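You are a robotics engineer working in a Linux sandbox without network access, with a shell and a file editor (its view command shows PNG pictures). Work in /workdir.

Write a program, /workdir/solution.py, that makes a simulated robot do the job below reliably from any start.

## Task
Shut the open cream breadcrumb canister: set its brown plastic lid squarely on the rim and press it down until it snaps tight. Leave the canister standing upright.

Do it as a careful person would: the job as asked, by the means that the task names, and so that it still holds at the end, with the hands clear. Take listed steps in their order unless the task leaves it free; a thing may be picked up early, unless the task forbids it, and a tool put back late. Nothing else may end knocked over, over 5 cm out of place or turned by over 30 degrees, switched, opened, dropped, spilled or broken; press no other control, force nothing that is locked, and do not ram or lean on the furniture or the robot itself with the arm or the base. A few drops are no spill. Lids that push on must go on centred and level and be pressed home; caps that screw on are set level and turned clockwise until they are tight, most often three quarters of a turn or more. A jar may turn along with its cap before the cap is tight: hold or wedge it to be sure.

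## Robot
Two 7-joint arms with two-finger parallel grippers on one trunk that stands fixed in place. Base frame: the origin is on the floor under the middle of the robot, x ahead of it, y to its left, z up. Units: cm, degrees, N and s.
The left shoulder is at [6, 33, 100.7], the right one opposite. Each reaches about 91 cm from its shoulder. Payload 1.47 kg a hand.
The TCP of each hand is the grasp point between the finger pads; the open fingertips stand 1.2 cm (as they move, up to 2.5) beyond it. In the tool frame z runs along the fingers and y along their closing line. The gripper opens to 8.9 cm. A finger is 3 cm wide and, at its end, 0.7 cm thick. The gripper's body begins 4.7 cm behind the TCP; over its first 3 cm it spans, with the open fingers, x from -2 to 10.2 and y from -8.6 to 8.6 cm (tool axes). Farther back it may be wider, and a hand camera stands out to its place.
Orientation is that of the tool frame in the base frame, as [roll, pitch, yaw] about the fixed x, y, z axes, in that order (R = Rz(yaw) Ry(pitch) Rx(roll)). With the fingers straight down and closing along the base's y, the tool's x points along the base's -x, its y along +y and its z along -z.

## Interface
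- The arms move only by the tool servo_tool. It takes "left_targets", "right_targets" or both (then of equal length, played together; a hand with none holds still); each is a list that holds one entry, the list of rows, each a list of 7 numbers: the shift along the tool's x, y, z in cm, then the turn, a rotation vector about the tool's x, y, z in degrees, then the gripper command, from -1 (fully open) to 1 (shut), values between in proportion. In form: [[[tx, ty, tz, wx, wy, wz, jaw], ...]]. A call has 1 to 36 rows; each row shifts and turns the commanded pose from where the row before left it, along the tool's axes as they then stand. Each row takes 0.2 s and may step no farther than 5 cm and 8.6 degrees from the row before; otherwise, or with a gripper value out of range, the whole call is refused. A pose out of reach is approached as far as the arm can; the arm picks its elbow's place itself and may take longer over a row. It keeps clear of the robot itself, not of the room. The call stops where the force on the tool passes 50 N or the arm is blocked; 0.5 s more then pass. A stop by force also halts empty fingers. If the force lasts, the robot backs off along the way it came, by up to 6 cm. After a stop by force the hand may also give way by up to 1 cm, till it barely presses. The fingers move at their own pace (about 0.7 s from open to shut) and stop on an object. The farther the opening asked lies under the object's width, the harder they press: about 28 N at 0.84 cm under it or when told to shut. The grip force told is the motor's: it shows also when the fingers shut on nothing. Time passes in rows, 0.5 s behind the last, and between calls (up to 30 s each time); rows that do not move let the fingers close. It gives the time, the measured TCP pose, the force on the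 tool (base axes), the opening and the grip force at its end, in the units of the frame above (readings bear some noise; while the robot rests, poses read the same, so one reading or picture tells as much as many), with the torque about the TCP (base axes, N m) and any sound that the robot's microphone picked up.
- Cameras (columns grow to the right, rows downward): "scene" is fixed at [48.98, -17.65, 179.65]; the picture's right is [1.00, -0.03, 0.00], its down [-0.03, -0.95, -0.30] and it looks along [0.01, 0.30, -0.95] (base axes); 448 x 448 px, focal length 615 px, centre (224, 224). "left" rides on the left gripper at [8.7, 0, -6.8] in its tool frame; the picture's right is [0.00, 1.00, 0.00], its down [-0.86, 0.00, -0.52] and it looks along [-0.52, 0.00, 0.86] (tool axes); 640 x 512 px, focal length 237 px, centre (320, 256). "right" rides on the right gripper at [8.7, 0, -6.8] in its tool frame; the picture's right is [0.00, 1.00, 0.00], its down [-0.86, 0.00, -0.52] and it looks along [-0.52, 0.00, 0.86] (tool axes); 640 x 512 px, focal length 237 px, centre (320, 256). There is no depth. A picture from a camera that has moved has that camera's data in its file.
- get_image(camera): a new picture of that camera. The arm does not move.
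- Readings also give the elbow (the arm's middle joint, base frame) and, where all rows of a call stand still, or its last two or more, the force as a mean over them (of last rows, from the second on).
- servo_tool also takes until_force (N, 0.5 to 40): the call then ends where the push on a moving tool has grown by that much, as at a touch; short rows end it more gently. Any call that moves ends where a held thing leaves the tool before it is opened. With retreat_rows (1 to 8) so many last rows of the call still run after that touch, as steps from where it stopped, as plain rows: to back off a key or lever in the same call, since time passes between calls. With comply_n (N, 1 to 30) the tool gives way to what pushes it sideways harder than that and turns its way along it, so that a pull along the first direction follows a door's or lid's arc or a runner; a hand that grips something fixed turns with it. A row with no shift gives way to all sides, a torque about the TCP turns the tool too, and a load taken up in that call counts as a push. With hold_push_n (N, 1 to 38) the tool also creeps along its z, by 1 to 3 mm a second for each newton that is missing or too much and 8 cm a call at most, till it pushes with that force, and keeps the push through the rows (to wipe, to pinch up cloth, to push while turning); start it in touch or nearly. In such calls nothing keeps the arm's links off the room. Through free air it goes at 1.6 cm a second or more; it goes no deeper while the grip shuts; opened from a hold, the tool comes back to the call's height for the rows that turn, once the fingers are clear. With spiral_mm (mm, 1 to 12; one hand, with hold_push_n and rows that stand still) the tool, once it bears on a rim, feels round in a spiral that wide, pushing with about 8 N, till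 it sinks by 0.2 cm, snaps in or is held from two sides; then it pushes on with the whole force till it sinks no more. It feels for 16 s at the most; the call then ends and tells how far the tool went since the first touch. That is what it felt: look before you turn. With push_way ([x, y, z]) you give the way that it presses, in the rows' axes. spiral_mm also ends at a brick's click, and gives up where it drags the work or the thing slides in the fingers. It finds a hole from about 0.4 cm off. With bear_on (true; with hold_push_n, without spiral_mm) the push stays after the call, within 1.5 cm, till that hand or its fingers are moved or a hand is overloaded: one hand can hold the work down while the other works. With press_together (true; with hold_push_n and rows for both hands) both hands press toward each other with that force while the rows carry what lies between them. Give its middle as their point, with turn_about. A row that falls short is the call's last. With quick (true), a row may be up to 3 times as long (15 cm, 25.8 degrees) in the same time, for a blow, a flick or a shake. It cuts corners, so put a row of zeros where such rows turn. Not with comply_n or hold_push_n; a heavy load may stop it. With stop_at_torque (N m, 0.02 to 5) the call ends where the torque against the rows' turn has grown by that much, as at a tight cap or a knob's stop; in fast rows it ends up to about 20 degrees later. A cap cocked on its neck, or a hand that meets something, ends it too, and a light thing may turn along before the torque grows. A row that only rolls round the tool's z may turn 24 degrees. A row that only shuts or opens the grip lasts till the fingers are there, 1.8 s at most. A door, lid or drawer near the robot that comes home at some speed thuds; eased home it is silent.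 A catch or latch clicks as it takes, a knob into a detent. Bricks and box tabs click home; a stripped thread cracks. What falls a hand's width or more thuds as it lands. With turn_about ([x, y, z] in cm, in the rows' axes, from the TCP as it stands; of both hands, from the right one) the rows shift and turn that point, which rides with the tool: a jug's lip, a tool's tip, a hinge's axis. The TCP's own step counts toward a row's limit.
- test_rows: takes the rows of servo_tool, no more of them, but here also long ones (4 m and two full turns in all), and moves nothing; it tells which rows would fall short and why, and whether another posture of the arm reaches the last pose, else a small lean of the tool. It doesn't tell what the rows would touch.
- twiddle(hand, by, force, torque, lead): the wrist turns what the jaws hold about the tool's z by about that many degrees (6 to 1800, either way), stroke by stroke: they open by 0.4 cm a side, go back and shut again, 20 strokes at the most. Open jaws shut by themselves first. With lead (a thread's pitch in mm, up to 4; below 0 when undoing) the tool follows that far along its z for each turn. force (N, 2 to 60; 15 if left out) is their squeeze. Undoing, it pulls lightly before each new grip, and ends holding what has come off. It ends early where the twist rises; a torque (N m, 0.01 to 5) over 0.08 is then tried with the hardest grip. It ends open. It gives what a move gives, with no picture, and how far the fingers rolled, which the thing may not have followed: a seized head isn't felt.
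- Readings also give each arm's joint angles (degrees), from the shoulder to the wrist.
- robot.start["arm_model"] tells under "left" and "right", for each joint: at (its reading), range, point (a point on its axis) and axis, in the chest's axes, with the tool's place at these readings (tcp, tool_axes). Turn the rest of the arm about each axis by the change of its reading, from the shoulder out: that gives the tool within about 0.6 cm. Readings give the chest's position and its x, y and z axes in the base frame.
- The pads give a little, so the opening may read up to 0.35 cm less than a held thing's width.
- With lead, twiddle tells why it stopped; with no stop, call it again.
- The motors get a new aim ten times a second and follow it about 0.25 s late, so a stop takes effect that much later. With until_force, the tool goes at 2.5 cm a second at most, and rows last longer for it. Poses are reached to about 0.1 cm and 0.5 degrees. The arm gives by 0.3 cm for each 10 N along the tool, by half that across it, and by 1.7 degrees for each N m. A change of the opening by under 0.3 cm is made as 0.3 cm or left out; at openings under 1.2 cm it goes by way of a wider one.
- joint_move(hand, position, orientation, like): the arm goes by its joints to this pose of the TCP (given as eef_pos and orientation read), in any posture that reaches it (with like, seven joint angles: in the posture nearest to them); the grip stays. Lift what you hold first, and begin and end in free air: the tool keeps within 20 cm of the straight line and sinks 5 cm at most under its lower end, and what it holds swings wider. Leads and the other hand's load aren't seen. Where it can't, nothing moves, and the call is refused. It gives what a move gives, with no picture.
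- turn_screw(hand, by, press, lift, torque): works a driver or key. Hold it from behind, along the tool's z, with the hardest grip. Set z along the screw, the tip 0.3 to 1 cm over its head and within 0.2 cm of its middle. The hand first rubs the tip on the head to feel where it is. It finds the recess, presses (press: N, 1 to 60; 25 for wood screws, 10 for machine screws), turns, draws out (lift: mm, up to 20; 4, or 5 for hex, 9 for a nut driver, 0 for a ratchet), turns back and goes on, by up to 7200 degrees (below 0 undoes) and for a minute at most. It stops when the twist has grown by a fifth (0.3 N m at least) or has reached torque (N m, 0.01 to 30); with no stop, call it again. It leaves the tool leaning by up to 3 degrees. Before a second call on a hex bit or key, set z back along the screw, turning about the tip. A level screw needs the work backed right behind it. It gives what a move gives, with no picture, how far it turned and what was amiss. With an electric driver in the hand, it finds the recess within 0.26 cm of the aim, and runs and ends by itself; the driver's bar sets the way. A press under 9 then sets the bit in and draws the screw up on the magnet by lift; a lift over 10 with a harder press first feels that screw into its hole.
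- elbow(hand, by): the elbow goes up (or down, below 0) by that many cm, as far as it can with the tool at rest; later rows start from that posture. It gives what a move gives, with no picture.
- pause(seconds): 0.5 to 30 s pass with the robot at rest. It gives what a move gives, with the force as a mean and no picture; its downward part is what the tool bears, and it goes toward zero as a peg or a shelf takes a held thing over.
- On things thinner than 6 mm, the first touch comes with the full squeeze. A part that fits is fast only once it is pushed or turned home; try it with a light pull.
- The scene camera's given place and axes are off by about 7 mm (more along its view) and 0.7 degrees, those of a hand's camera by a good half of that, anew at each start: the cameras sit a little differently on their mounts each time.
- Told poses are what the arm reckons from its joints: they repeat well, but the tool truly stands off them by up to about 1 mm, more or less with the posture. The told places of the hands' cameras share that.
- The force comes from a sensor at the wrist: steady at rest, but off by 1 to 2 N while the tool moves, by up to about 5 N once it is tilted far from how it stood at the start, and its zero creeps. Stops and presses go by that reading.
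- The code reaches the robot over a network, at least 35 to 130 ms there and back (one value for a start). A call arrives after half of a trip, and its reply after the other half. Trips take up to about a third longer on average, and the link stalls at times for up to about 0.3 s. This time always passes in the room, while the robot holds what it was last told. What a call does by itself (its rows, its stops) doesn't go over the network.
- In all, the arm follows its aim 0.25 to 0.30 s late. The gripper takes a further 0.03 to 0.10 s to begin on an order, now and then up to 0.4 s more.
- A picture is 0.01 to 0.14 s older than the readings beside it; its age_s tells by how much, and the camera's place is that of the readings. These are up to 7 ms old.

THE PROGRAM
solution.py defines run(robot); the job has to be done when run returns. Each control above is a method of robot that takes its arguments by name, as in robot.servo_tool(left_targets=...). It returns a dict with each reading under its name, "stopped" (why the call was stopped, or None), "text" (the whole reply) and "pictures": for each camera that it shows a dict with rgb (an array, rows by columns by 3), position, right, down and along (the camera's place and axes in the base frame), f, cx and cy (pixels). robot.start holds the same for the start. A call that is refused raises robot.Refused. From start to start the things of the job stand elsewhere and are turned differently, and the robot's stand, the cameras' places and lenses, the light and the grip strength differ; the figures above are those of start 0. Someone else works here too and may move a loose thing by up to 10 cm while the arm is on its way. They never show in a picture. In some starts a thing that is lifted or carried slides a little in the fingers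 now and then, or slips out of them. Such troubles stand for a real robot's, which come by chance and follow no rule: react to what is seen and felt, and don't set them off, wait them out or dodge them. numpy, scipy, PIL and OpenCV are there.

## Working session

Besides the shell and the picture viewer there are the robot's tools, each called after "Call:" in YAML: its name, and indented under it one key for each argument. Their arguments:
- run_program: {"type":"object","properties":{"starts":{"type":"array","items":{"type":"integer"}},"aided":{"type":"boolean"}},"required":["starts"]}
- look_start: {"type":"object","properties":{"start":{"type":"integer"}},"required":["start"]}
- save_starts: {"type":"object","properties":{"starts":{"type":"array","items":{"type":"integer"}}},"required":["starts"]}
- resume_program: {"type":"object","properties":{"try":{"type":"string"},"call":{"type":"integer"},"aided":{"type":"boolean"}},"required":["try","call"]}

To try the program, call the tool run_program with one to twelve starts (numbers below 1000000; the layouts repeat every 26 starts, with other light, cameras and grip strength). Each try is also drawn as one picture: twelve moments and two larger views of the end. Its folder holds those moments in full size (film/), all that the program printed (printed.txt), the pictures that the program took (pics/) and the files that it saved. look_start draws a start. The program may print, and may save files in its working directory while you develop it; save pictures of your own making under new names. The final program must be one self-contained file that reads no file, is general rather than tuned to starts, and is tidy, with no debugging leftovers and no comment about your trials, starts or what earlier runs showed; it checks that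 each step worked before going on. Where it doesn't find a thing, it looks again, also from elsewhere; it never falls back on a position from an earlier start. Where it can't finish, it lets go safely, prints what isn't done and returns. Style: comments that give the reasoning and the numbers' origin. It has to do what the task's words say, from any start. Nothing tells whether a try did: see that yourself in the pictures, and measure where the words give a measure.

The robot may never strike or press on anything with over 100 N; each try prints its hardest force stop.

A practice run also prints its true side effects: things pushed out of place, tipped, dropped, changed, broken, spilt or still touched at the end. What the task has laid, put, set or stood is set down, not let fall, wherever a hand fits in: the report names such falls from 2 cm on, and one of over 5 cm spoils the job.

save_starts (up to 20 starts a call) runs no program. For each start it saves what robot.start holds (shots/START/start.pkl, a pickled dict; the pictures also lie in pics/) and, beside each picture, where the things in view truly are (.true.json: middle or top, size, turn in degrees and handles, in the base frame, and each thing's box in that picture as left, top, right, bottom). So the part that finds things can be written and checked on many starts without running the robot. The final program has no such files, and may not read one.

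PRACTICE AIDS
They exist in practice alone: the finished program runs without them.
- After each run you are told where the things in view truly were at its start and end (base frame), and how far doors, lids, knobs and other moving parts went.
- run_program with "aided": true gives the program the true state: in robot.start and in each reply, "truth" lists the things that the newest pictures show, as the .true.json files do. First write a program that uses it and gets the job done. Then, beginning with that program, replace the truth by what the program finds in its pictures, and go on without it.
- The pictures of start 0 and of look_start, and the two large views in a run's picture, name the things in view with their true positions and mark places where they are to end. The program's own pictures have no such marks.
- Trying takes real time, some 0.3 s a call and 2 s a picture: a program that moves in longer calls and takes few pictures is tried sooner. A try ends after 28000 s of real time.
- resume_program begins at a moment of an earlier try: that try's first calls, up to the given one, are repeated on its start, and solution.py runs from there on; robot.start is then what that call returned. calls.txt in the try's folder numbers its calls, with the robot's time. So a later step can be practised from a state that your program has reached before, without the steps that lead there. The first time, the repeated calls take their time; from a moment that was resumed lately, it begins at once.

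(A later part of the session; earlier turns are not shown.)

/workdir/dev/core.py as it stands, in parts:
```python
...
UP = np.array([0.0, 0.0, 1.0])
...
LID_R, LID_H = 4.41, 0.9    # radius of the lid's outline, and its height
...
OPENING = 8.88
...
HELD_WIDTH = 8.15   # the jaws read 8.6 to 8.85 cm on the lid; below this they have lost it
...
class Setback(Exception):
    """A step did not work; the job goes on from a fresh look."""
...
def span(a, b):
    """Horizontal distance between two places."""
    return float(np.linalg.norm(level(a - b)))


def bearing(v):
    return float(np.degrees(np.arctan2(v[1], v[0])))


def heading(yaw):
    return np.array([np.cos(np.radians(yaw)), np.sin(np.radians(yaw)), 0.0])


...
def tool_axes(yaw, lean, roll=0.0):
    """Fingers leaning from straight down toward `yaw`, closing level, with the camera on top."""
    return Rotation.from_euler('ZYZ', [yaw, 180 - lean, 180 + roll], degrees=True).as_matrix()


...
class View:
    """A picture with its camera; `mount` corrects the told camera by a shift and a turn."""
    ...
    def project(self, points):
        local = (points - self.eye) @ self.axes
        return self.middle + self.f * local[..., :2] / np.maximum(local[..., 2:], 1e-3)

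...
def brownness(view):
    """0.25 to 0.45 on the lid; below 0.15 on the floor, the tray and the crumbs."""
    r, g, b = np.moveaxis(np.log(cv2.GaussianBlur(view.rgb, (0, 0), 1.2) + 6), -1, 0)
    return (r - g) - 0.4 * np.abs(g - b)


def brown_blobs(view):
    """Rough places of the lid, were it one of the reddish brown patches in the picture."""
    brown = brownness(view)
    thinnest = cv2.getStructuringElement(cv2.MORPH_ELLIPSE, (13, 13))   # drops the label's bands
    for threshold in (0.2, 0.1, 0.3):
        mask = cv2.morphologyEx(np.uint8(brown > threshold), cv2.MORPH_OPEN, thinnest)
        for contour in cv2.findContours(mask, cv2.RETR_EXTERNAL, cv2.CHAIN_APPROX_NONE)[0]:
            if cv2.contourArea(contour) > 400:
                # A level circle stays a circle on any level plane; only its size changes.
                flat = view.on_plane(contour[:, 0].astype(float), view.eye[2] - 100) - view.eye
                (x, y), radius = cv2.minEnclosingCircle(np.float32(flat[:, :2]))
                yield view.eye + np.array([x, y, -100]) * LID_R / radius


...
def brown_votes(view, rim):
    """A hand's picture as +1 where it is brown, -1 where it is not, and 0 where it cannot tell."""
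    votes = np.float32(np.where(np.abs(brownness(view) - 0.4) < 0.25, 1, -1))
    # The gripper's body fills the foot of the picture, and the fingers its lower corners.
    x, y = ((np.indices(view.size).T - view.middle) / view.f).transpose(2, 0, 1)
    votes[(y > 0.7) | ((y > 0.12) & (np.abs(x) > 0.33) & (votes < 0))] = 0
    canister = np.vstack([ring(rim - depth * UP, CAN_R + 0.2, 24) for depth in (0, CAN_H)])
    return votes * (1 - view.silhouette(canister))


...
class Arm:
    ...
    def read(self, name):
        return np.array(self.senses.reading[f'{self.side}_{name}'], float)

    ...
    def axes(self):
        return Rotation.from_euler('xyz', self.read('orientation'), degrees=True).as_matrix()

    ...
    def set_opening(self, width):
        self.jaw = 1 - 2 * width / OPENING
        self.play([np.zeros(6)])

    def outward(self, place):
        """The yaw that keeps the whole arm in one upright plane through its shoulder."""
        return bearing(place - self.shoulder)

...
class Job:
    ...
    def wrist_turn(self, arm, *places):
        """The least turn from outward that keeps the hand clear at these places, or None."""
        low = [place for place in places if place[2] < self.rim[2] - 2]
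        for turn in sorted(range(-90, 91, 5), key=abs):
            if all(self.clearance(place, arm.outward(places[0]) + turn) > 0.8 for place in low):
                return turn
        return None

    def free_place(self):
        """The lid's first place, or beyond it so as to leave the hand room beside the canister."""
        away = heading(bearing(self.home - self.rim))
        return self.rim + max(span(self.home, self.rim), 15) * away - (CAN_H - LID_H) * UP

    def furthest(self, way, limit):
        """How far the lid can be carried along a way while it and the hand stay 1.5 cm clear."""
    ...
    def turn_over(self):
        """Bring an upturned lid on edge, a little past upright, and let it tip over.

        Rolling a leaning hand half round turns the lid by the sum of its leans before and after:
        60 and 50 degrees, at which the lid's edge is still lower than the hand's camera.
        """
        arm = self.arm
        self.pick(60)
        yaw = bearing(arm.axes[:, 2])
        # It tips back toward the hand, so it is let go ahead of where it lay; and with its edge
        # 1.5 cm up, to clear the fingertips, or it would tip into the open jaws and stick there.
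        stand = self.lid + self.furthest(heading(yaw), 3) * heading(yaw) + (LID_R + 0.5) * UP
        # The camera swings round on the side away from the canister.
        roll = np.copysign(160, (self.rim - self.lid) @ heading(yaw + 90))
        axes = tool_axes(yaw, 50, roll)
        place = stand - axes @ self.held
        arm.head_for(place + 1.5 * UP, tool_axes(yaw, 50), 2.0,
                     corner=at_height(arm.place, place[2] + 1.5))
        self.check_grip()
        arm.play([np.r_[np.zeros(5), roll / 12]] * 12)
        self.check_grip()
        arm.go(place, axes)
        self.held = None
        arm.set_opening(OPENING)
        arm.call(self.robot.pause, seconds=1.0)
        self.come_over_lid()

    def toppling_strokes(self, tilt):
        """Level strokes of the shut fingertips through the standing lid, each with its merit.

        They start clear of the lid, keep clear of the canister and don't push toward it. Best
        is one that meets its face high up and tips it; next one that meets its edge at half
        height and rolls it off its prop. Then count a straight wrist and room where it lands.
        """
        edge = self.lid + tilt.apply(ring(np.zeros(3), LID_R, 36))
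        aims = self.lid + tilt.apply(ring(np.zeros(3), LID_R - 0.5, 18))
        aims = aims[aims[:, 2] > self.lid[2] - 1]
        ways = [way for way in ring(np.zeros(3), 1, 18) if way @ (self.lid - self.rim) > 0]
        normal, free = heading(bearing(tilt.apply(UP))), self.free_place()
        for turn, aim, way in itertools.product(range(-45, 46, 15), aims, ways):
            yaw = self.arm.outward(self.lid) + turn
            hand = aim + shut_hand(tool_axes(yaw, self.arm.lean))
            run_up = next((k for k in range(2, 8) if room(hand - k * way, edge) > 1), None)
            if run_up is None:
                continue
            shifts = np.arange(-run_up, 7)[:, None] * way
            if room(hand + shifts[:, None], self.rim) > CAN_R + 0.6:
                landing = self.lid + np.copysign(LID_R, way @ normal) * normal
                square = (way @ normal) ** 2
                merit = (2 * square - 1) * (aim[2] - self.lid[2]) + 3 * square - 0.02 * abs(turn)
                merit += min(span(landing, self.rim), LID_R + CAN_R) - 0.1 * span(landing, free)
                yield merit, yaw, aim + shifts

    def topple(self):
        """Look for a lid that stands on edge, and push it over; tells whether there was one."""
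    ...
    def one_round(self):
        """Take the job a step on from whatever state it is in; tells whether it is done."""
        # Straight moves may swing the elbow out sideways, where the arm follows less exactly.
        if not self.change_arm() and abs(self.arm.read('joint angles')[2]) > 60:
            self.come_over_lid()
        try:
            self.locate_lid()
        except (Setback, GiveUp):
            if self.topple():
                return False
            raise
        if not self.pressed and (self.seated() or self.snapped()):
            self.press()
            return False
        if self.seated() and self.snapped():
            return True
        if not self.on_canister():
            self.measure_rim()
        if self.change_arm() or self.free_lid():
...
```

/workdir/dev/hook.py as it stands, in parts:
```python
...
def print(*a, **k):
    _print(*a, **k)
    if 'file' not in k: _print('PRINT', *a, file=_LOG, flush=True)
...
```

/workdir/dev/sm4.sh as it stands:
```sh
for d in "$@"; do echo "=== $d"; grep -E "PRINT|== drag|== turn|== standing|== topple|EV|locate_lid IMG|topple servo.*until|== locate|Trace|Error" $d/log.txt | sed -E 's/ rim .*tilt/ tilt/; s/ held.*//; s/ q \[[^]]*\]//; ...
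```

```bash
cd /workdir && cat > dev/t_s8.py <<'E'
import sys,json,numpy as np,cv2
sys.path.insert(0,'dev')
from core import *
from PIL import Image
def load(f):
    d=json.load(open(f[:-4]+'.json')); d['rgb']=np.array(Image.open(f).convert('RGB')); return d
fs=['runs/051_start8/pics/%d_left.png'%k for k in (121,125,130,134,139,143,148)]
rim=np.array([63.7,6.7,102.])
tiles=[];t2=[]
for f in fs:
    v=View(load(f)); vt=brown_votes(v,rim); c=v.project(np.array([58.2,3.9,94.5])).astype(int)
    x0=int(np.clip(c[0]-100,0,440)); y0=int(np.clip(c[1]-100,0,312))
    tiles.append(np.array(Image.open(f).convert('RGB'))[y0:y0+200,x0:x0+200])
    t2.append(np.repeat(np.uint8((vt[y0:y0+200,x0:x0+200]+1)*127)[...,None],3,2))
    b=brownness(v); print(b[c[1],c[0]])
Image.fromarray(np.vstack([np.hstack(tiles),np.hstack(t2)])).save('dev/s8.png')
E
python dev/t_s8.py
```

```text
0.13536787
0.112902924
0.04488783
-0.011083126
0.112329386
0.12982464
0.13017958
```

View /workdir/dev/s8.png

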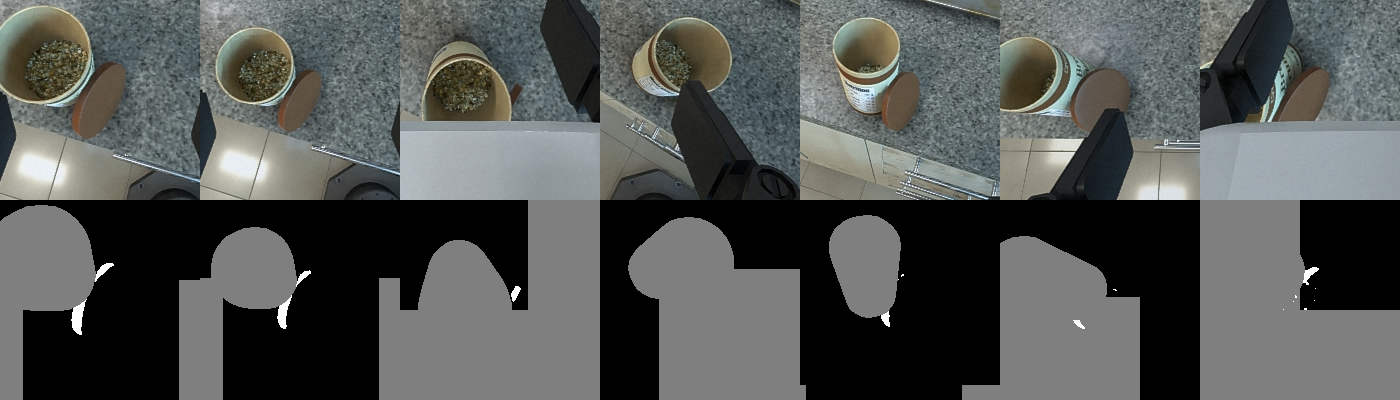

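```bash
cd /workdir && python - <<'E'
s=open('dev/core.py').read()
s=s.replace("""    votes = np.float32(np.where(np.abs(brownness(view) - 0.4) < 0.25, 1, -1))
""","""    brown = brownness(view)
    votes = np.float32(np.where((brown > 0.08) & (brown < 0.65), 1, -1))    # glare pales it to 0.1
""")
open('dev/core.py','w').write(s)
E
awk 'length>100' dev/core.py; time python dev/t_stand2.py runs/051_start* runs/050_start{8,6,14,19,23} runs/049_start22 2>&1 | tail -60
```

```text
_start14 119_left.png err [ 0.1  0.  -0.2] tilt 69 vs 69 yaw -154 11s
_start14 190_left.png err [ 0.   0.  -0.2] tilt 67 vs 69 yaw -152 9s
_start14 285_left.png err [ 0.1  0.  -0.2] tilt 66 vs 67 yaw -153 11s
_start19 120_left.png err [ 0.   0.1 -0.2] tilt 67 vs 67 yaw -151 11s
_start19 191_left.png err [-0.1  0.1 -0.2] tilt 65 vs 65 yaw -151 10s
_start19 286_left.png err [-0.   0.1 -0.3] tilt 63 vs 64 yaw -148 10s
_start19 378_left.png err [ 0.   0.1 -0.3] tilt 61 vs 61 yaw -146 9s
_start19 445_left.png err [ 0.   0.1 -0.3] tilt 48 vs 49 yaw -141 12s
_start19 584_right.png err [ -9.6   8.9 -23.3] tilt 26 vs 13 yaw 41 5s
1_start2 122_left.png err [-0.2  0.  -0.1] tilt 71 vs 71 yaw -153 9s
_start23 121_left.png err [ 0.   0.  -0.2] tilt 67 vs 69 yaw -142 7s
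_start23 354_left.png err [-12.7  13.8 -23.6] tilt 26 vs 24 yaw 20 4s
_start23 421_left.png None 10s
1_start6 120_left.png err [ 0.1  0.1 -0.2] tilt 61 vs 62 yaw -145 6s
1_start6 217_left.png err [-0.   0.1 -0.3] tilt 60 vs 60 yaw -145 6s
1_start6 286_left.png err [ 0.1  0.1 -0.4] tilt 53 vs 55 yaw -145 6s
1_start8 121_left.png err [ 0.   0.2 -0.2] tilt 69 vs 68 yaw -148 6s
0_start8 120_left.png err [-0.   0.1 -0.2] tilt 70 vs 69 yaw -149 8s
0_start6 122_left.png err [-0.   0.1 -0.2] tilt 65 vs 66 yaw -143 5s
0_start6 219_left.png err [ 0.   0.1 -0.2] tilt 65 vs 66 yaw -141 5s
0_start6 312_left.png err [ 0.1  0.1 -0.3] tilt 64 vs 65 yaw -142 5s
0_start6 379_left.png err [ 0.1  0.1 -0.3] tilt 63 vs 64 yaw -131 7s
0_start6 449_right.png err [ 0.4  0.3 -0.3] tilt 59 vs 62 yaw -129 5s
0_start6 515_right.png err [ 0.4  0.5 -0.4] tilt 58 vs 61 yaw -129 7s
0_start6 580_right.png err [ 0.3  0.4 -0.4] tilt 57 vs 60 yaw -124 7s
0_start6 646_right.png err [ 0.3  0.4 -0.4] tilt 58 vs 60 yaw -127 5s
0_start6 712_right.png err [ 0.3  0.3 -0.4] tilt 52 vs 56 yaw -127 5s
0_start6 845_right.png err [ 0.4  0.3 -0.5] tilt 49 vs 52 yaw -132 7s
0_start6 911_right.png err [ 0.4  0.4 -0.6] tilt 43 vs 48 yaw -132 8s
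_start14 119_left.png err [ 0.1 -0.  -0.1] tilt 70 vs 72 yaw -155 11s
_start14 190_left.png err [ 0.  -0.  -0.2] tilt 69 vs 71 yaw -153 11s
_start14 259_left.png err [ 0.   0.  -0.2] tilt 69 vs 70 yaw -152 10s
_start14 326_left.png err [-0.   0.  -0.2] tilt 68 vs 69 yaw -150 13s
_start19 120_left.png err [ 0.   0.  -0.2] tilt 67 vs 67 yaw -150 11s
_start19 217_left.png err [ 0.1 -0.1 -0.2] tilt 66 vs 66 yaw -148 10s
_start19 311_left.png err [-0.  -0.  -0.2] tilt 65 vs 65 yaw -146 11s
_start23 120_left.png err [-0.1  0.1 -0.2] tilt 73 vs 75 yaw -141 11s
_start23 195_right.png err [ 0.2  0.3 -0.2] tilt 74 vs 75 yaw -139 10s
_start23 264_right.png err [ 0.1  0.3 -0.2] tilt 74 vs 74 yaw -141 10s
_start23 420_right.png None 2s
_start22 118_left.png err [ 0.1 -0.5  0. ] tilt 90 vs 90 yaw -162 8s
real	2m57.239s
user	5m6.264s
sys	0m30.956s
```

```bash
cd /workdir && python - <<'E'
s=open('dev/core.py').read()
s=s.replace('''    def toppling_strokes(self, tilt):
''','''    def check_jaws_empty(self):
        """The lid is as wide as the open jaws, so it may have wedged itself between them."""
        arm = self.arm
        arm.set_opening(7.6)
        if arm.read('width') > HELD_WIDTH:
            self.held, self.grip_lean = np.zeros(3), arm.lean
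            raise Setback('the lid is wedged between the jaws')
        arm.set_opening(OPENING)

    def toppling_strokes(self, tilt):
''')
s=s.replace('''        except (Setback, GiveUp):
            if self.topple():
''','''        except (Setback, GiveUp):
            self.check_jaws_empty()
            if self.topple():
''')
open('dev/core.py','w').write(s)
E
bash dev/sm4.sh runs/050_start23 | grep -v "until_f': 8" | cut -c1-170; grep -n "turn_over" runs/050_start23/log.txt | tail -30 | cut -c1-200
```

```text
=== runs/050_start23
9 locate_lid IMG left true lid [45.3 -7.1 90.9 0. ] rim [ 55.4 17.3 102. 0. ]
 == locate_lid lid [44.88 -7.51 91.37] tilt 0.0 
EV stand 79.10008307613501 55.0 [50.9 13.57 94.62]
 == standing (([50.9 , 13.27, 94.42]), ([-0.75, -0.63, 0.17])) true [51.2 13.5 94.53 75. ]
129 topple servo l n30 {'until_f': 3} [47.5 17.64 98.28] [179.8 -45.1 -23.6] F [-0.6 0.3 0.8] w 0.0 t 201.7 stopped in row 9 (left hand): the force on the tool changed 
 == topple lid [48.12 11.16 90.9 ] tilt 0.0 
 == standing (([51.42, 13.56, 94.42]), ([-0.75, -0.63, 0.17])) true [51.2 13.4 94.53 75. ]
196 topple servo r n34 {'until_f': 3} [54.4 9.86 98.3 ] [-179.7 -45.2 45.4] F [ 2.4 -0.9 1.4] w 0.0 t 292.4 stopped in row 10 (right hand): the force on the tool change 
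 == topple lid [48.86 11.19 90.9 ] tilt 0.0 
 == standing (([51.26, 13.89, 94.42]), ([-0.75, -0.63, 0.17])) true [51.1 13.5 94.54 74. ]
260 topple servo r n31 {'until_f': 3} [54.1 9.61 98.28] [179.8 -45.1 90.9] F [ 1.4 -0.2 1.2] w 0.0 t 381.3 stopped in row 11 (right hand): the force on the tool change 
 == topple lid [48.69 11.51 90.9 ] tilt 0.0 
269 locate_lid IMG right true lid [ 45.6 9.6 90.9 180. ] rim [ 55.4 17.3 102. 0. ]
 == locate_lid lid [45.81 10.06 91.06] tilt 7.4 UPSIDE
 == drag lid [40.45 12.77 91.06] tilt 7.4 UPSIDE
312 locate_lid IMG right true lid [ 45.1 10. 90.9 180. ] rim [ 55.4 17.3 102. 0. ]
 == locate_lid lid [45.25 10.19 91.15] tilt 0.0 UPSIDE
 == turn_over lid [46.65 11.8 97.26] tilt 0.0 UPSIDE
 == standing None true [46.8 11.9 96.25 72. ]
 == topple lid [46.65 11.8 97.26] tilt 0.0 UPSIDE
EV giveup the lid is no longer to be found
241:322 free_lid/turn_over/pick servo r n6  [ 42.27   7.03 108.  ] [179.6 -59.9  48.1] F [ 1.8  0.  -0.6] w 8.88 q [43, -14, 0, 144, -20, -11, 18] t 464.4  
242:324 free_lid/turn_over/pick IMG right true lid [ 45.1  10.   90.9 180. ] rim [ 55.4  17.3 102.    0. ]
244:326 free_lid/turn_over/pick servo r n5 {'until_f': 8.0} [42.39  6.96 94.84] [-179.6  -60.1   47.5] F [ 2.  -0.1 -0.8] w 8.88 q [28, 7, 21, 151, 3, -38, -4] t 472.8  
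245:328 free_lid/turn_over/pick/see_lid IMG right true lid [ 45.1  10.   90.9 180. ] rim [ 55.4  17.3 102.    0. ]
246:330 free_lid/turn_over/pick/feel_counter servo r n36 {'until_f': 2} [42.39  7.04 91.94] [-179.7  -60.1   47.5] F [ 1.7 -0.2 -0.4] w 8.88 q [29, 13, 21, 150, 5, -43, -7] t 481.3 stopped in row 27 (
247:331 free_lid/turn_over/pick servo r n1  [42.72  7.38 92.08] [179.5 -59.9  48.3] F [ 1.6  0.  -0.7] w 8.88 q [29, 14, 21, 149, 5, -42, -8] t 482.1  
248:332 free_lid/turn_over/pick servo r n9 {'until_f': 8.0} [44.47  9.24 92.17] [-179.6  -60.1   47.4] F [ 2.2 -0.3 -0.5] w 8.88 q [30, 17, 20, 144, 6, -41, -9] t 484.5  
249:334 free_lid/turn_over/pick/see_lid IMG right true lid [ 45.1  10.1  90.9 180. ] rim [ 55.4  17.3 102.    0. ]
250:336 free_lid/turn_over/pick/squeeze servo r n1  [44.44  9.23 92.18] [-179.7  -60.1   47.5] F [ 1.9 -0.2  0.3] w 8.88 q [30, 17, 20, 144, 6, -40, -9] t 487.9  
251:338 free_lid/turn_over/pick/squeeze/see_held/see_lid IMG right true lid [ 45.1  10.1  90.9 180. ] rim [ 55.4  17.3 102.    0. ]
254:340 free_lid/turn_over servo r n6  [45.27 10.78 98.16] [-179.9  -50.2   47.9] F [ 1.6 -0.3  0. ] w 8.88 q [41, 4, 12, 136, 20, -11, -18] t 492.2  
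255:341 free_lid/turn_over servo r n12  [45.36 10.77 98.12] [ 158.    46.  -161.8] F [ 1.9 -0.4 -0.4] w 8.88 q [61, 5, -21, 132, -48, -10, -116] t 495.5  
256:342 free_lid/turn_over servo r n1  [45.29 10.68 96.6 ] [ 157.4   46.1 -161.9] F [ 2.5 -0.3 -0.4] w 8.88 q [75, 8, -36, 134, -44, -14, -119] t 496.3  
257:343 free_lid/turn_over servo r n1  [45.31 10.69 96.59] [ 157.4   46.1 -161.9] F [ 2.   0.1 -0.3] w 8.88 q [75, 8, -36, 134, -43, -14, -119] t 497.6  
258:344 free_lid/turn_over pause r   [45.31 10.7  96.59] [ 157.4   46.1 -161.9] F [ 1.7 -0.1 -0.3] w 8.88 q [75, 8, -36, 134, -43, -14, -119] t 499.2  thud
259:345 free_lid/turn_over/come_over_lid servo r n19  [ 45.16  10.76 114.93] [ 157.5   46.1 -161.9] F [ 2.  -0.1 -0.5] w 8.88 q [17, -11, 30, 121, 14, 19, -170] t 503.6  
260:346 free_lid/turn_over/come_over_lid joint r   [ 42.64   7.36 114.9 ] [-179.8  -45.    47.7] F [ 1.8 -0.1 -0.4] w 8.88 q [46, -16, 2, 125, 2, 27, -1] t 507.8  
261:  == turn_over lid [46.65 11.8  97.26] rim [ 55.53  17.45 101.91] tilt 0.0 UPSIDE held None None 
```

View /workdir/runs/050_start23/film.png

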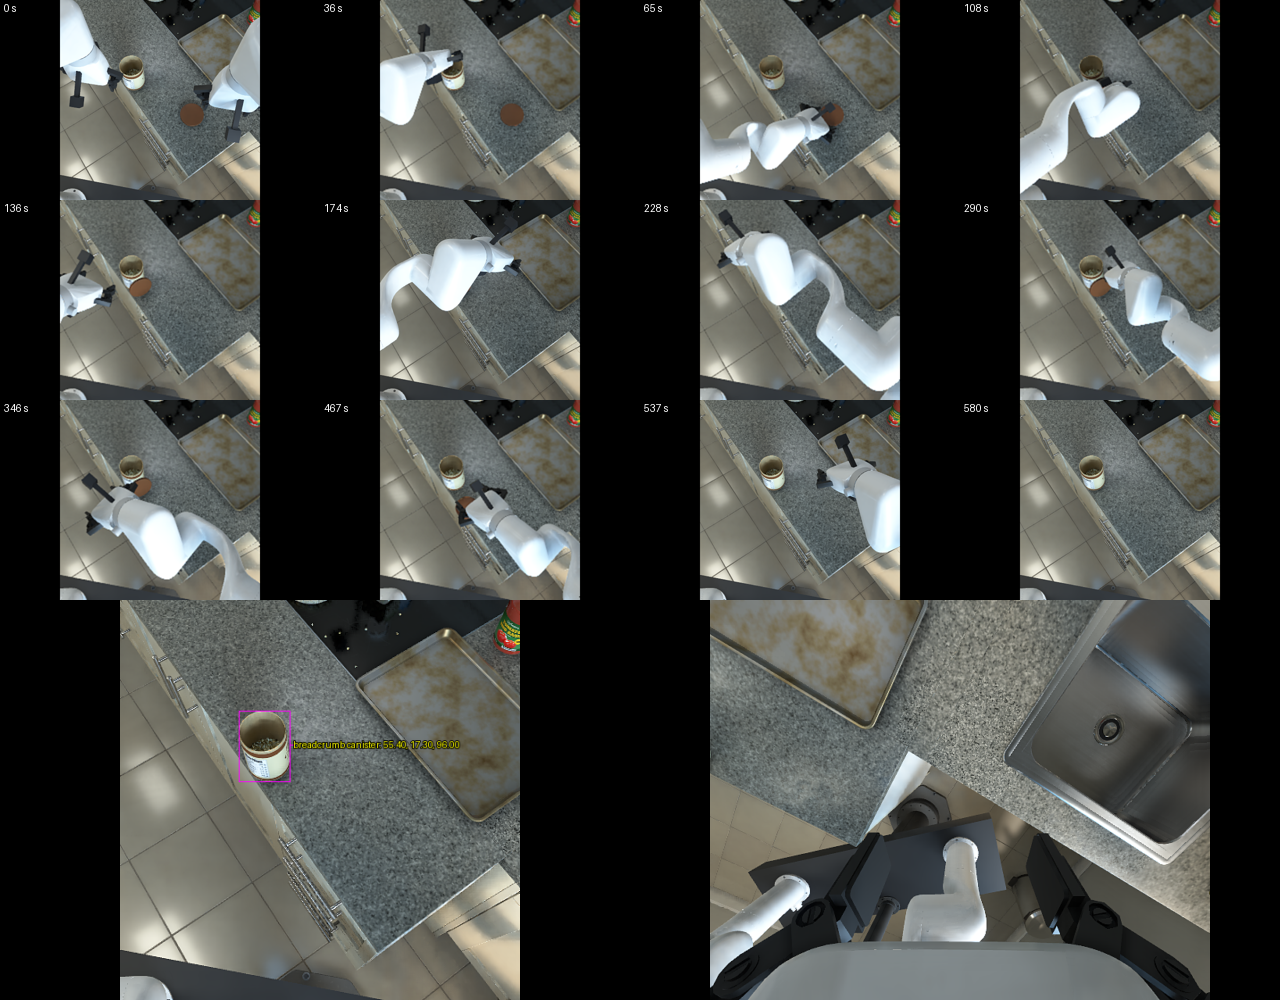

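```bash
cd /workdir && python - <<'E'
s=open('dev/core.py').read()
a=s.index("        yaw = bearing(arm.axes[:, 2])\n        # It tips back")
b=s.index("        axes = tool_axes(yaw, 50, roll)")
s=s[:a]+'''        # It may roll a little and tips back toward the hand, so it is brought as nearly as there
        # is room to 3 cm ahead of the free place.
        target = self.free_place() + 3 * heading(arm.outward(self.free_place()))
        way = heading(bearing(target - self.lid))
        stand = self.lid + self.furthest(way, span(target, self.lid)) * way
        yaw = arm.outward(stand) + (self.wrist_turn(arm, stand) or 0)
        # The camera swings round on the side away from the canister.
        roll = np.copysign(160, (self.rim - stand) @ heading(yaw + 90))
'''+s[b:]
s=s.replace('''        place = stand - axes @ self.held
''','''        # With its edge 1.5 cm up it clears the fingertips; lower, it would tip into the open jaws.
        place = stand + (LID_R + 0.5) * UP - axes @ self.held
''')
open('dev/core.py','w').write(s)
E
awk 'length>100' dev/core.py; sed -n '/def turn_over/,/def check_jaws/p' dev/core.py; head -3 dev/x*.py | grep -E "^(#|==>)" | paste - - | cut -c1-150;  cat dev/core.py dev/hook.py dev/x19.py > solution.py
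```

```text
    def turn_over(self):
        """Bring an upturned lid on edge, a little past upright, and let it tip over.

        Rolling a leaning hand half round turns the lid by the sum of its leans before and after:
        60 and 50 degrees, at which the lid's edge is still lower than the hand's camera.
        """
        arm = self.arm
        self.pick(60)
        # It may roll a little and tips back toward the hand, so it is brought as nearly as there
        # is room to 3 cm ahead of the free place.
        target = self.free_place() + 3 * heading(arm.outward(self.free_place()))
        way = heading(bearing(target - self.lid))
        stand = self.lid + self.furthest(way, span(target, self.lid)) * way
        yaw = arm.outward(stand) + (self.wrist_turn(arm, stand) or 0)
        # The camera swings round on the side away from the canister.
        roll = np.copysign(160, (self.rim - stand) @ heading(yaw + 90))
        axes = tool_axes(yaw, 50, roll)
        # With its edge 1.5 cm up it clears the fingertips; lower, it would tip into the open jaws.
        place = stand + (LID_R + 0.5) * UP - axes @ self.held
        arm.head_for(place + 1.5 * UP, tool_axes(yaw, 50), 2.0,
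                     corner=at_height(arm.place, place[2] + 1.5))
        self.check_grip()
        arm.play([np.r_[np.zeros(5), roll / 12]] * 12)
        self.check_grip()
        arm.go(place, axes)
        self.held = None
        arm.set_opening(OPENING)
        arm.call(self.robot.pause, seconds=1.0)
        self.come_over_lid()

    def check_jaws_empty(self):
==> dev/x1.py <==	==> dev/x10.py <==
# inject: lid set down close to the canister (low release), then a wrong belief about the canister	==> dev/x11.py <==
# inject: far lean, blank start pictures, a deaf microphone	==> dev/x12.py <==
# deliberate releases from known heights, to learn the report's wording	==> dev/x13.py <==
# deeper grips on the counter	==> dev/x14.py <==
==> dev/x15.py <==	# resume from a propped lid
==> dev/x16.py <==	# inject (layout 12): the lid is left on or in the tray
==> dev/x17.py <==	==> dev/x18.py <==
# resume from a standing lid	==> dev/x19.py <==
# inject: the lid is left standing at, or leaning on, the canister	==> dev/x2.py <==
==> dev/x3.py <==	==> dev/x4.py <==
==> dev/x5.py <==	==> dev/x6.py <==
==> dev/x7.py <==	# inject: off-centre releases on the rim, then normal recovery (no press until the last)
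==> dev/x8.py <==	# inject: turn the lid over first; then seat tries with a tilt in the grip
==> dev/x9.py <==	# repeated flips
```

Call:
run_program:
  starts: [8,23,19,3,10,16]
  aided: true

```text
start 8: the program ran to its end; ended at 651 s after 437 calls; force stops 0; side effects: none; picture: runs/052_start8/film.png
truly, at the start (base frame, cm): breadcrumb canister middle [63.8, 6.7, 96.0], turned -6.0 degrees; breadcrumb canister lid middle [52.3, -14.1, 90.4], turned -135.0 degrees
truly, at the end (base frame, cm): breadcrumb canister middle [63.8, 6.6, 96.0], turned -6.0 degrees
truly, parts that move: top right drawer unit drawer slides from 0 (shut) to 475 (open) mm: 0 at the start, 0 to 0 on the way, 0 at the end; second right drawer unit drawer slides from 0 (shut) to 475 (open) mm: 0 at the start, 0 to 0 on the way, 0 at the end; third right drawer unit drawer slides from 0 (shut) to 475 (open) mm: 0 at the start, 0 to 0 on the way, 0 at the end

start 23: the program ran to its end; ended at 590 s after 391 calls; force stops 0; side effects: none; picture: runs/052_start23/film.png
truly, at the start (base frame, cm): breadcrumb canister middle [55.4, 17.3, 96.0], turned 25.0 degrees; breadcrumb canister lid middle [45.3, -7.1, 90.4], turned -135.0 degrees
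truly, at the end (base frame, cm): breadcrumb canister middle [55.5, 17.3, 96.0], turned 25.0 degrees; breadcrumb canister lid middle [55.5, 17.3, 101.9], turned 11.0 degrees
truly, parts that move: top right drawer unit drawer slides from 0 (shut) to 475 (open) mm: 0 at the start, 0 to 0 on the way, 0 at the end; second right drawer unit drawer slides from 0 (shut) to 475 (open) mm: 0 at the start, 0 to 0 on the way, 0 at the end; third right drawer unit drawer slides from 0 (shut) to 475 (open) mm: 0 at the start, 0 to 0 on the way, 0 at the end

start 19: the program ran to its end; ended at 581 s after 385 calls; force stops 0; side effects: none; picture: runs/052_start19/film.png
truly, at the start (base frame, cm): breadcrumb canister middle [52.5, 9.0, 96.0], turned 38.0 degrees; breadcrumb canister lid middle [45.3, -7.1, 90.4], turned -135.0 degrees; top right drawer unit drawer middle [53.6, -11.2, 78.1], slid to 0.0 (shut 0.0, open 47.5); baking tray middle [71.8, -19.4, 90.9], turned -135.0 degrees
truly, at the end (base frame, cm): breadcrumb canister middle [52.6, 9.0, 96.0], turned 38.0 degrees; breadcrumb canister lid middle [52.5, 9.0, 102.0], turned 168.0 degrees
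truly, parts that move: top right drawer unit drawer slides from 0 (shut) to 475 (open) mm: 0 at the start, 0 to 0 on the way, 0 at the end; second right drawer unit drawer slides from 0 (shut) to 475 (open) mm: 0 at the start, 0 to 0 on the way, 0 at the end

start 3: the program ran to its end; ended at 352 s after 261 calls; force stops 0; side effects: none; picture: runs/052_start3/film.png
truly, at the start (base frame, cm): breadcrumb canister middle [53.3, 2.8, 96.0], turned 138.0 degrees; breadcrumb canister lid middle [45.3, -7.1, 90.4], turned -135.0 degrees; top right drawer unit drawer middle [53.6, -11.2, 78.1], slid to 0.0 (shut 0.0, open 47.5); baking tray middle [71.8, -19.4, 90.9], turned -135.0 degrees
truly, at the end (base frame, cm): breadcrumb canister middle [53.8, 3.1, 96.0], turned 138.0 degrees
truly, parts that move: top right drawer unit drawer slides from 0 (shut) to 475 (open) mm: 0 at the start, 0 to 0 on the way, 0 at the end; second right drawer unit drawer slides from 0 (shut) to 475 (open) mm: 0 at the start, 0 to 0 on the way, 0 at the end; third right drawer unit drawer slides from 0 (shut) to 475 (open) mm: 0 at the start, 0 to 0 on the way, 0 at the end

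start 10: the program ran to its end; ended at 364 s after 230 calls; force stops 0; side effects: crumb can/cap on the floor; crumb can/cap was dropped, not set down; picture: runs/052_start10/film.png
truly, at the start (base frame, cm): breadcrumb canister middle [72.7, 21.1, 96.0], turned -165.0 degrees; breadcrumb canister lid middle [52.3, 0.0, 90.4], turned -135.0 degrees
truly, at the end (base frame, cm): breadcrumb canister middle [72.7, 21.1, 96.0], turned -165.0 degrees
truly, parts that move: top right drawer unit drawer slides from 0 (shut) to 475 (open) mm: 0 at the start, 0 to 0 on the way, 0 at the end; second right drawer unit drawer slides from 0 (shut) to 475 (open) mm: 0 at the start, 0 to 0 on the way, 0 at the end; third right drawer unit drawer slides from 0 (shut) to 475 (open) mm: 0 at the start, 0 to 0 on the way, 0 at the end

start 16: the program ran to its end; ended at 426 s after 288 calls; force stops 0; side effects: none; picture: runs/052_start16/film.png
truly, at the start (base frame, cm): breadcrumb canister middle [76.2, 8.4, 96.0], turned 123.0 degrees; breadcrumb canister lid middle [59.4, -7.1, 90.4], turned -135.0 degrees
truly, at the end (base frame, cm): breadcrumb canister middle [76.2, 8.4, 96.0], turned 123.0 degrees
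truly, parts that move: top right drawer unit drawer slides from 0 (shut) to 475 (open) mm: 0 at the start, 0 to 0 on the way, 0 at the end; second right drawer unit drawer slides from 0 (shut) to 475 (open) mm: 0 at the start, 0 to 0 on the way, 0 at the end; third right drawer unit drawer slides from 0 (shut) to 475 (open) mm: 0 at the start, 0 to 0 on the way, 0 at the end
Starting over, as a move was stopped (stopped in row 5 (left hand): the held thing left the tool; the commanded pose is now the measured one).
Starting over, as a move was stopped (stopped in row 1 (left hand): the held thing left the tool; the commanded pose is now the measured one).
```

```bash
cd /workdir && cp dev/core_v5.py solution.py; bash dev/sm4.sh runs/052_start* | grep -v "until_f': 8" | grep -v "== locate_lid" | grep -v "== topple" | cut -c1-140 | head -150
```

```text
=== runs/052_start10
9 locate_lid IMG left true lid [52.3 0. 90.9 0. ] rim [ 72.7 21.1 102. 0. ]
EV stand 80.00768235257767 55.0 [68.62 16.88 94.63]
80 locate_lid IMG left true lid [ 64.7 12.5 90.9 180. ] rim [ 72.7 21.1 102. 0. ]
 == turn_over lid [53.82 -1.89 97.18] tilt 0.0 UPSIDE
125 locate_lid IMG left true lid [49.7 -0.8 90.9 0. ] rim [ 72.7 21.1 102. 0. ]
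EV stand 90.0 55.0 [68.35 16.28 94.62]
 == standing None true [ 65.5 13.5 113.77 110. ]
EV giveup the lid is no longer to be found
=== runs/052_start16
9 locate_lid IMG left true lid [59.4 -7.1 90.9 0. ] rim [ 76.2 8.4 102. 0. ]
PRINT Starting over, as a move was stopped (stopped in row 5 (left hand): the
69 locate_lid IMG left true lid [ 60. -1.5 90.9 180. ] rim [ 76.2 8.4 102. 0. ]
PRINT Starting over, as a move was stopped (stopped in row 1 (left hand): the
110 locate_lid IMG left true lid [57.2 -9.2 90.9 0. ] rim [ 76.2 8.4 102. 0. ]
EV stand 90.0 54.957564838508375 [70.87 4.54 94.63]
163 locate_lid IMG left true lid [ 67.4 1.3 90.9 180. ] rim [ 76.2 8.4 102. 0. ]
 == turn_over lid [61.18 -9.13 97.17] tilt 0.0 UPSIDE
204 locate_lid IMG left true lid [57.7 -8.3 90.9 0. ] rim [ 76.2 8.4 102. 0. ]
268 locate_lid IMG left true lid [ 76.1 8.4 102.5 0. ] rim [ 76.2 8.4 102. 0. ]
284 locate_lid IMG left true lid [ 76.2 8.4 102.4 0. ] rim [ 76.2 8.4 102. 0. ]
EV done {'rim': ([ 76.2, 8.4, 102. , 0. ]), 'lid': ([ 76.2, 8.4, 102.4, 0. ])}
=== runs/052_start19
9 locate_lid IMG left true lid [45.3 -7.1 90.9 0. ] rim [ 52.5 9. 102. 0. ]
EV stand 70.70757031406121 55.0 [46.72 6.07 94.65]
 == standing (([46.94, 6.05, 94.36]), ([-0.82, -0.41, 0.4 ])) true [47. 6. 94.4 66. ]
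132 topple servo l n30 {'until_f': 3} [40.9 5.5 96.75] [-179.9 -45.1 -33.5] F [-0.2 -0.3 -0.1] w 0.0 t 204.4 
145 locate_lid IMG left true lid [ 42.5 -0.5 90.9 180. ] rim [ 52.5 9. 102. 0. ]
 == turn_over lid [46.53 -9.56 97.28] tilt 0.0 UPSIDE
186 locate_lid IMG left true lid [44. -8.6 90.9 0. ] rim [ 52.5 9. 102. 0. ]
EV stand 90.0 55.0 [47.29 5.56 94.7 ]
245 locate_lid IMG left true lid [ 43.2 5.3 90.9 180. ] rim [ 52.5 9. 102. 0. ]
 == drag lid [43.81 -0.72 91.26] tilt 0.0 UPSIDE
268 locate_lid IMG left true lid [ 44. -0.4 90.9 180. ] rim [ 52.5 9. 102. 0. ]
 == turn_over lid [44. -0.5 97.29] tilt 0.0 UPSIDE
309 locate_lid IMG left true lid [40.3 -0.4 90.9 0. ] rim [ 52.5 9. 102. 0. ]
365 locate_lid IMG left true lid [ 52.5 9. 102.5 0. ] rim [ 52.5 9. 102. 0. ]
381 locate_lid IMG left true lid [ 52.5 9. 102.5 0. ] rim [ 52.6 9. 102. 0. ]
EV done {'rim': ([ 52.6, 9. , 102. , 0. ]), 'lid': ([ 52.5, 9. , 102.5, 0. ])}
=== runs/052_start23
9 locate_lid IMG left true lid [45.3 -7.1 90.9 0. ] rim [ 55.4 17.3 102. 0. ]
EV stand 79.10008307613501 55.0 [50.87 13.58 94.65]
 == standing (([51.17, 13.58, 94.41]), ([-0.75, -0.61, 0.26])) true [51.2 13.6 94.52 76. ]
131 topple servo l n31 {'until_f': 3} [46.26 11.27 96.73] [-179.5 -45.2 -23.5] F [-0.5 -0.3 -0.2] w 0.0 t 206.0 
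143 locate_lid IMG right true lid [ 47.4 8.3 90.9 180. ] rim [ 55.4 17.3 102. 0. ]
 == turn_over lid [48.52 -5.85 97.25] tilt 0.0 UPSIDE
200 locate_lid IMG right true lid [47.3 -8.5 90.9 0. ] rim [ 55.4 17.3 102. 0. ]
EV stand 90.0 14.55329764229105 [52.22 12.96 94.64]
260 locate_lid IMG right true lid [ 47.7 10.9 90.9 180. ] rim [ 55.4 17.3 102. 0. ]
 == turn_over lid [48.53 -5.72 97.27] tilt 0.0 UPSIDE
306 locate_lid IMG right true lid [45.9 -9.2 90.9 0. ] rim [ 55.4 17.3 102. 0. ]
371 locate_lid IMG right true lid [ 55.4 17.3 102.5 0. ] rim [ 55.4 17.3 102. 0. ]
387 locate_lid IMG right true lid [ 55.5 17.3 102.4 0. ] rim [ 55.5 17.3 102. 0. ]
EV done {'rim': ([ 55.5, 17.3, 102. , 0. ]), 'lid': ([ 55.5, 17.3, 102.4, 0. ])}
=== runs/052_start3
9 locate_lid IMG right true lid [45.3 -7.1 90.9 0. ] rim [ 53.3 2.8 102. 0. ]
EV stand 78.16593741916772 4.81099380849264 [49.08 -1.26 94.66]
 == standing (([49.08, -0.96, 94.31]), ([-0.75, -0.54, 0.38])) true [48.9 -1.2 94.41 65. ]
131 topple servo r n34 {'until_f': 3} [52.16 -4.54 97.93] [-179.9 -44.9 51.3] F [ 0.1 1.2 -0.1] w 0.0 t 190.2 stopped in row 10 (right hand)
 == standing (([48.66, -0.71, 94.27]), ([-0.75, -0.53, 0.4 ])) true [48.6 -0.9 94.33 63. ]
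197 topple servo r n34 {'until_f': 3} [44.23 -4.58 97.87] [-179.7 -45. 52. ] F [ 0.2 0.3 -0.4] w 0.0 t 279.1 
 == standing None true [47.5 -0.1 94.27 57. ]
EV giveup the lid is no longer to be found
=== runs/052_start8
9 locate_lid IMG left true lid [ 52.3 -14.1 90.9 0. ] rim [ 63.8 6.7 102. 0. ]
EV stand 71.52205069477719 55.0 [57.91 4.02 94.57]
 == standing (([58.22, 4.13, 94.35]), ([-0.82, -0.46, 0.34])) true [58.2 4. 94.48 69. ]
131 topple servo l n31 {'until_f': 3} [56.05 8.89 97.94] [-180. -44.9 -29. ] F [-1.3 0.2 -0.1] w 0.0 t 203.7 stopped in row 10 (left hand): 
 == standing (([58.38, 3.86, 94.31]), ([-0.78, -0.51, 0.37])) true [58.3 3.7 94.49 68. ]
197 topple servo l n30 {'until_f': 3} [51.99 2.77 96.68] [-179.7 -44.9 -29.3] F [-1.5 0.1 0. ] w 0.0 t 298.2 
210 locate_lid IMG left true lid [ 54.1 -2.6 90.9 180. ] rim [ 63.8 6.7 102. 0. ]
 == turn_over lid [ 54.26 -17.15 97.23] tilt 0.0 UPSIDE
257 locate_lid IMG left true lid [ 50.5 -15.6 90.9 0. ] rim [ 63.8 6.7 102. 0. ]
EV stand 90.0 55.0 [58.04 3.29 94.64]
316 locate_lid IMG left true lid [ 54.1 0.5 90.9 180. ] rim [ 63.8 6.7 102. 0. ]
 == turn_over lid [ 54.3 -17.1 97.15] tilt 0.0 UPSIDE
357 locate_lid IMG left true lid [ 50.6 -15.5 90.9 0. ] rim [ 63.8 6.7 102. 0. ]
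417 locate_lid IMG left true lid [ 63.8 6.7 102.5 0. ] rim [ 63.8 6.7 102. 0. ]
433 locate_lid IMG left true lid [ 63.8 6.6 102.4 0. ] rim [ 63.8 6.6 102. 0. ]
EV done {'rim': ([ 63.8, 6.6, 102. , 0. ]), 'lid': ([ 63.8, 6.6, 102.4, 0. ])}
```

```bash
cd /workdir && tail -50 runs/052_start3/log.txt | cut -c1-170 | grep -v servo; ls runs/052_start3/pics/*.png | tail -9; grep -n "EV stand 90" -A8 runs/052_start10/log.txt | cut -c1-200
```

```text
  == topple lid [46.25 -3.03 90.95] rim [ 53.67   3.16 102.05] tilt 0.0  held None True 
202 locate_lid/search/views_of IMG right true lid [47.5  -0.1  94.27 57.  ] rim [ 53.8   3.1 102.    0. ]
206 locate_lid/search/views_of IMG right true lid [47.5  -0.1  94.27 57.  ] rim [ 53.8   3.1 102.    0. ]
210 locate_lid/search/views_of IMG right true lid [47.5  -0.1  94.27 57.  ] rim [ 53.8   3.1 102.    0. ]
214 locate_lid/search/views_of IMG right true lid [47.5  -0.1  94.27 57.  ] rim [ 53.8   3.1 102.    0. ]
218 locate_lid/search/views_of IMG right true lid [47.5  -0.1  94.27 57.  ] rim [ 53.8   3.1 102.    0. ]
222 locate_lid/search/views_of IMG right true lid [47.5  -0.1  94.27 57.  ] rim [ 53.8   3.1 102.    0. ]
226 locate_lid/search/views_of IMG right true lid [47.5  -0.1  94.27 57.  ] rim [ 53.8   3.1 102.    0. ]
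228 locate_lid/search/views_of/scene IMG scene true lid [47.5  -0.1  94.27 57.  ] rim [ 53.8   3.1 102.    0. ]
233 topple/views_of IMG right true lid [47.5  -0.1  94.27 57.  ] rim [ 53.8   3.1 102.    0. ]
237 topple/views_of IMG right true lid [47.5  -0.1  94.27 57.  ] rim [ 53.8   3.1 102.    0. ]
241 topple/views_of IMG right true lid [47.5  -0.1  94.27 57.  ] rim [ 53.8   3.1 102.    0. ]
245 topple/views_of IMG right true lid [47.5  -0.1  94.27 57.  ] rim [ 53.8   3.1 102.    0. ]
249 topple/views_of IMG right true lid [47.5  -0.1  94.27 57.  ] rim [ 53.8   3.1 102.    0. ]
253 topple/views_of IMG right true lid [47.5  -0.1  94.27 57.  ] rim [ 53.8   3.1 102.    0. ]
257 topple/views_of IMG right true lid [47.5  -0.1  94.27 57.  ] rim [ 53.8   3.1 102.    0. ]
259 topple/views_of/scene IMG scene true lid [47.5  -0.1  94.27 57.  ] rim [ 53.8   3.1 102.    0. ]
     rim seen [ 53.68   3.18 102.02]
     rim seen [ 53.67   3.16 102.06]
     rim seen [97.38 17.71 97.57]
     rim seen None
     rim seen [ 53.67   3.21 102.  ]
     rim seen [ 53.65   3.17 102.05]
     rim seen [ 53.67   3.1  102.09]
  == standing None true [47.5  -0.1  94.27 57.  ]
  == topple lid [46.25 -3.03 90.95] rim [ 53.67   3.17 102.05] tilt 0.0  held None False 
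EV giveup the lid is no longer to be found
261  joint r   [ 34.95 -40.07 123.71] [-179.8  -15.3  -13.8] F [ 0.   0.4 -0.2] w 8.88 q [-13, -38, 0, 109, 0, 94, 0] t 352.1  
runs/052_start3/pics/259_scene.png
runs/052_start3/pics/264_right.png
runs/052_start3/pics/268_right.png
runs/052_start3/pics/272_right.png
runs/052_start3/pics/277_right.png
runs/052_start3/pics/281_right.png
runs/052_start3/pics/285_right.png
runs/052_start3/pics/289_right.png
runs/052_start3/pics/291_scene.png
131:EV stand 90.0 55.0 [68.35 16.28 94.62]
132-165  servo l n1  [67.23 15.13 95.34] [-178.3   44.8 -132.8] F [-0.2 -0.4 -0.5] w 8.88 q [11, 27, 22, 95, -62, 64, -72] t 268.7  
133-166  servo l n20  [65.24 13.07 98.14] [-178.1   45.  -132.5] F [ 0.1 -0.1 -0.5] w 8.88 q [13, 24, 24, 95, -60, 68, -72] t 273.4  
134-167  servo l n17  [ 65.11  13.14 115.02] [-178.1   44.9 -132.5] F [ 0.  -0.2 -0.6] w 8.88 q [15, 21, 25, 74, -54, 84, -90] t 277.5  
135-168 come_over_lid joint l   [ 62.57  17.85 114.98] [179.9 -44.8 -15. ] F [-0.1 -0.2 -0.4] w 8.88 q [14, -9, 1, 117, 0, 27, 0] t 280.1  thud
136-169 locate_lid/search/views_of servo l n3  [ 66.39  16.8  110.08] [-179.8  -45.   -15.3] F [ 0.  -0.2 -0.1] w 8.88 q [14, 0, 1, 115, 0, 19, 0] t 281.4  thud, thud
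137-171 locate_lid/search/views_of IMG left true lid [ 65.5   13.5  113.77 110.  ] rim [ 72.7  21.1 102.    0. ]
138-173 locate_lid/search/views_of servo l n2  [ 66.44  16.8  115.99] [-179.8  -45.2  -14.8] F [ 0.1  0.1 -0.4] w 8.88 q [14, -1, 1, 107, -1, 29, 1] t 285.2  
139-175 locate_lid/search/views_of IMG left true lid [ 65.5   13.5  113.77 110.  ] rim [ 72.7  21.1 102.    0. ]
```

```bash
cd /workdir && cat > dev/t_s8.py <<'E'
import sys,json,numpy as np,cv2
sys.path.insert(0,'dev')
from core import *
from PIL import Image
def load(f):
    d=json.load(open(f[:-4]+'.json')); d['rgb']=np.array(Image.open(f).convert('RGB')); return d
fs=['runs/052_start3/pics/%d_right.png'%k for k in (264,268,272,277,281,285,289)]
rim=np.array([53.67,3.17,102.])
tiles=[];t2=[]
for f in fs:
    v=View(load(f)); vt=brown_votes(v,rim); c=v.project(np.array([47.5,-0.1,94.27])).astype(int)
    b=brownness(v); print(b[c[1],c[0]])
    tiles.append(cv2.resize(np.array(Image.open(f).convert('RGB')),(320,256)))
    t2.append(cv2.resize(np.repeat(np.uint8((vt+1)*127)[...,None],3,2),(320,256)))
Image.fromarray(np.vstack([np.hstack(tiles[:4]),np.hstack(t2[:4]),np.hstack(tiles[3:]),np.hstack(t2[3:])])).save('dev/s8.png')
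E
python dev/t_s8.py
```

```text
0.10055666
0.10127916
0.09775944
0.09872751
0.12456827
-0.044827748
0.07669783
```

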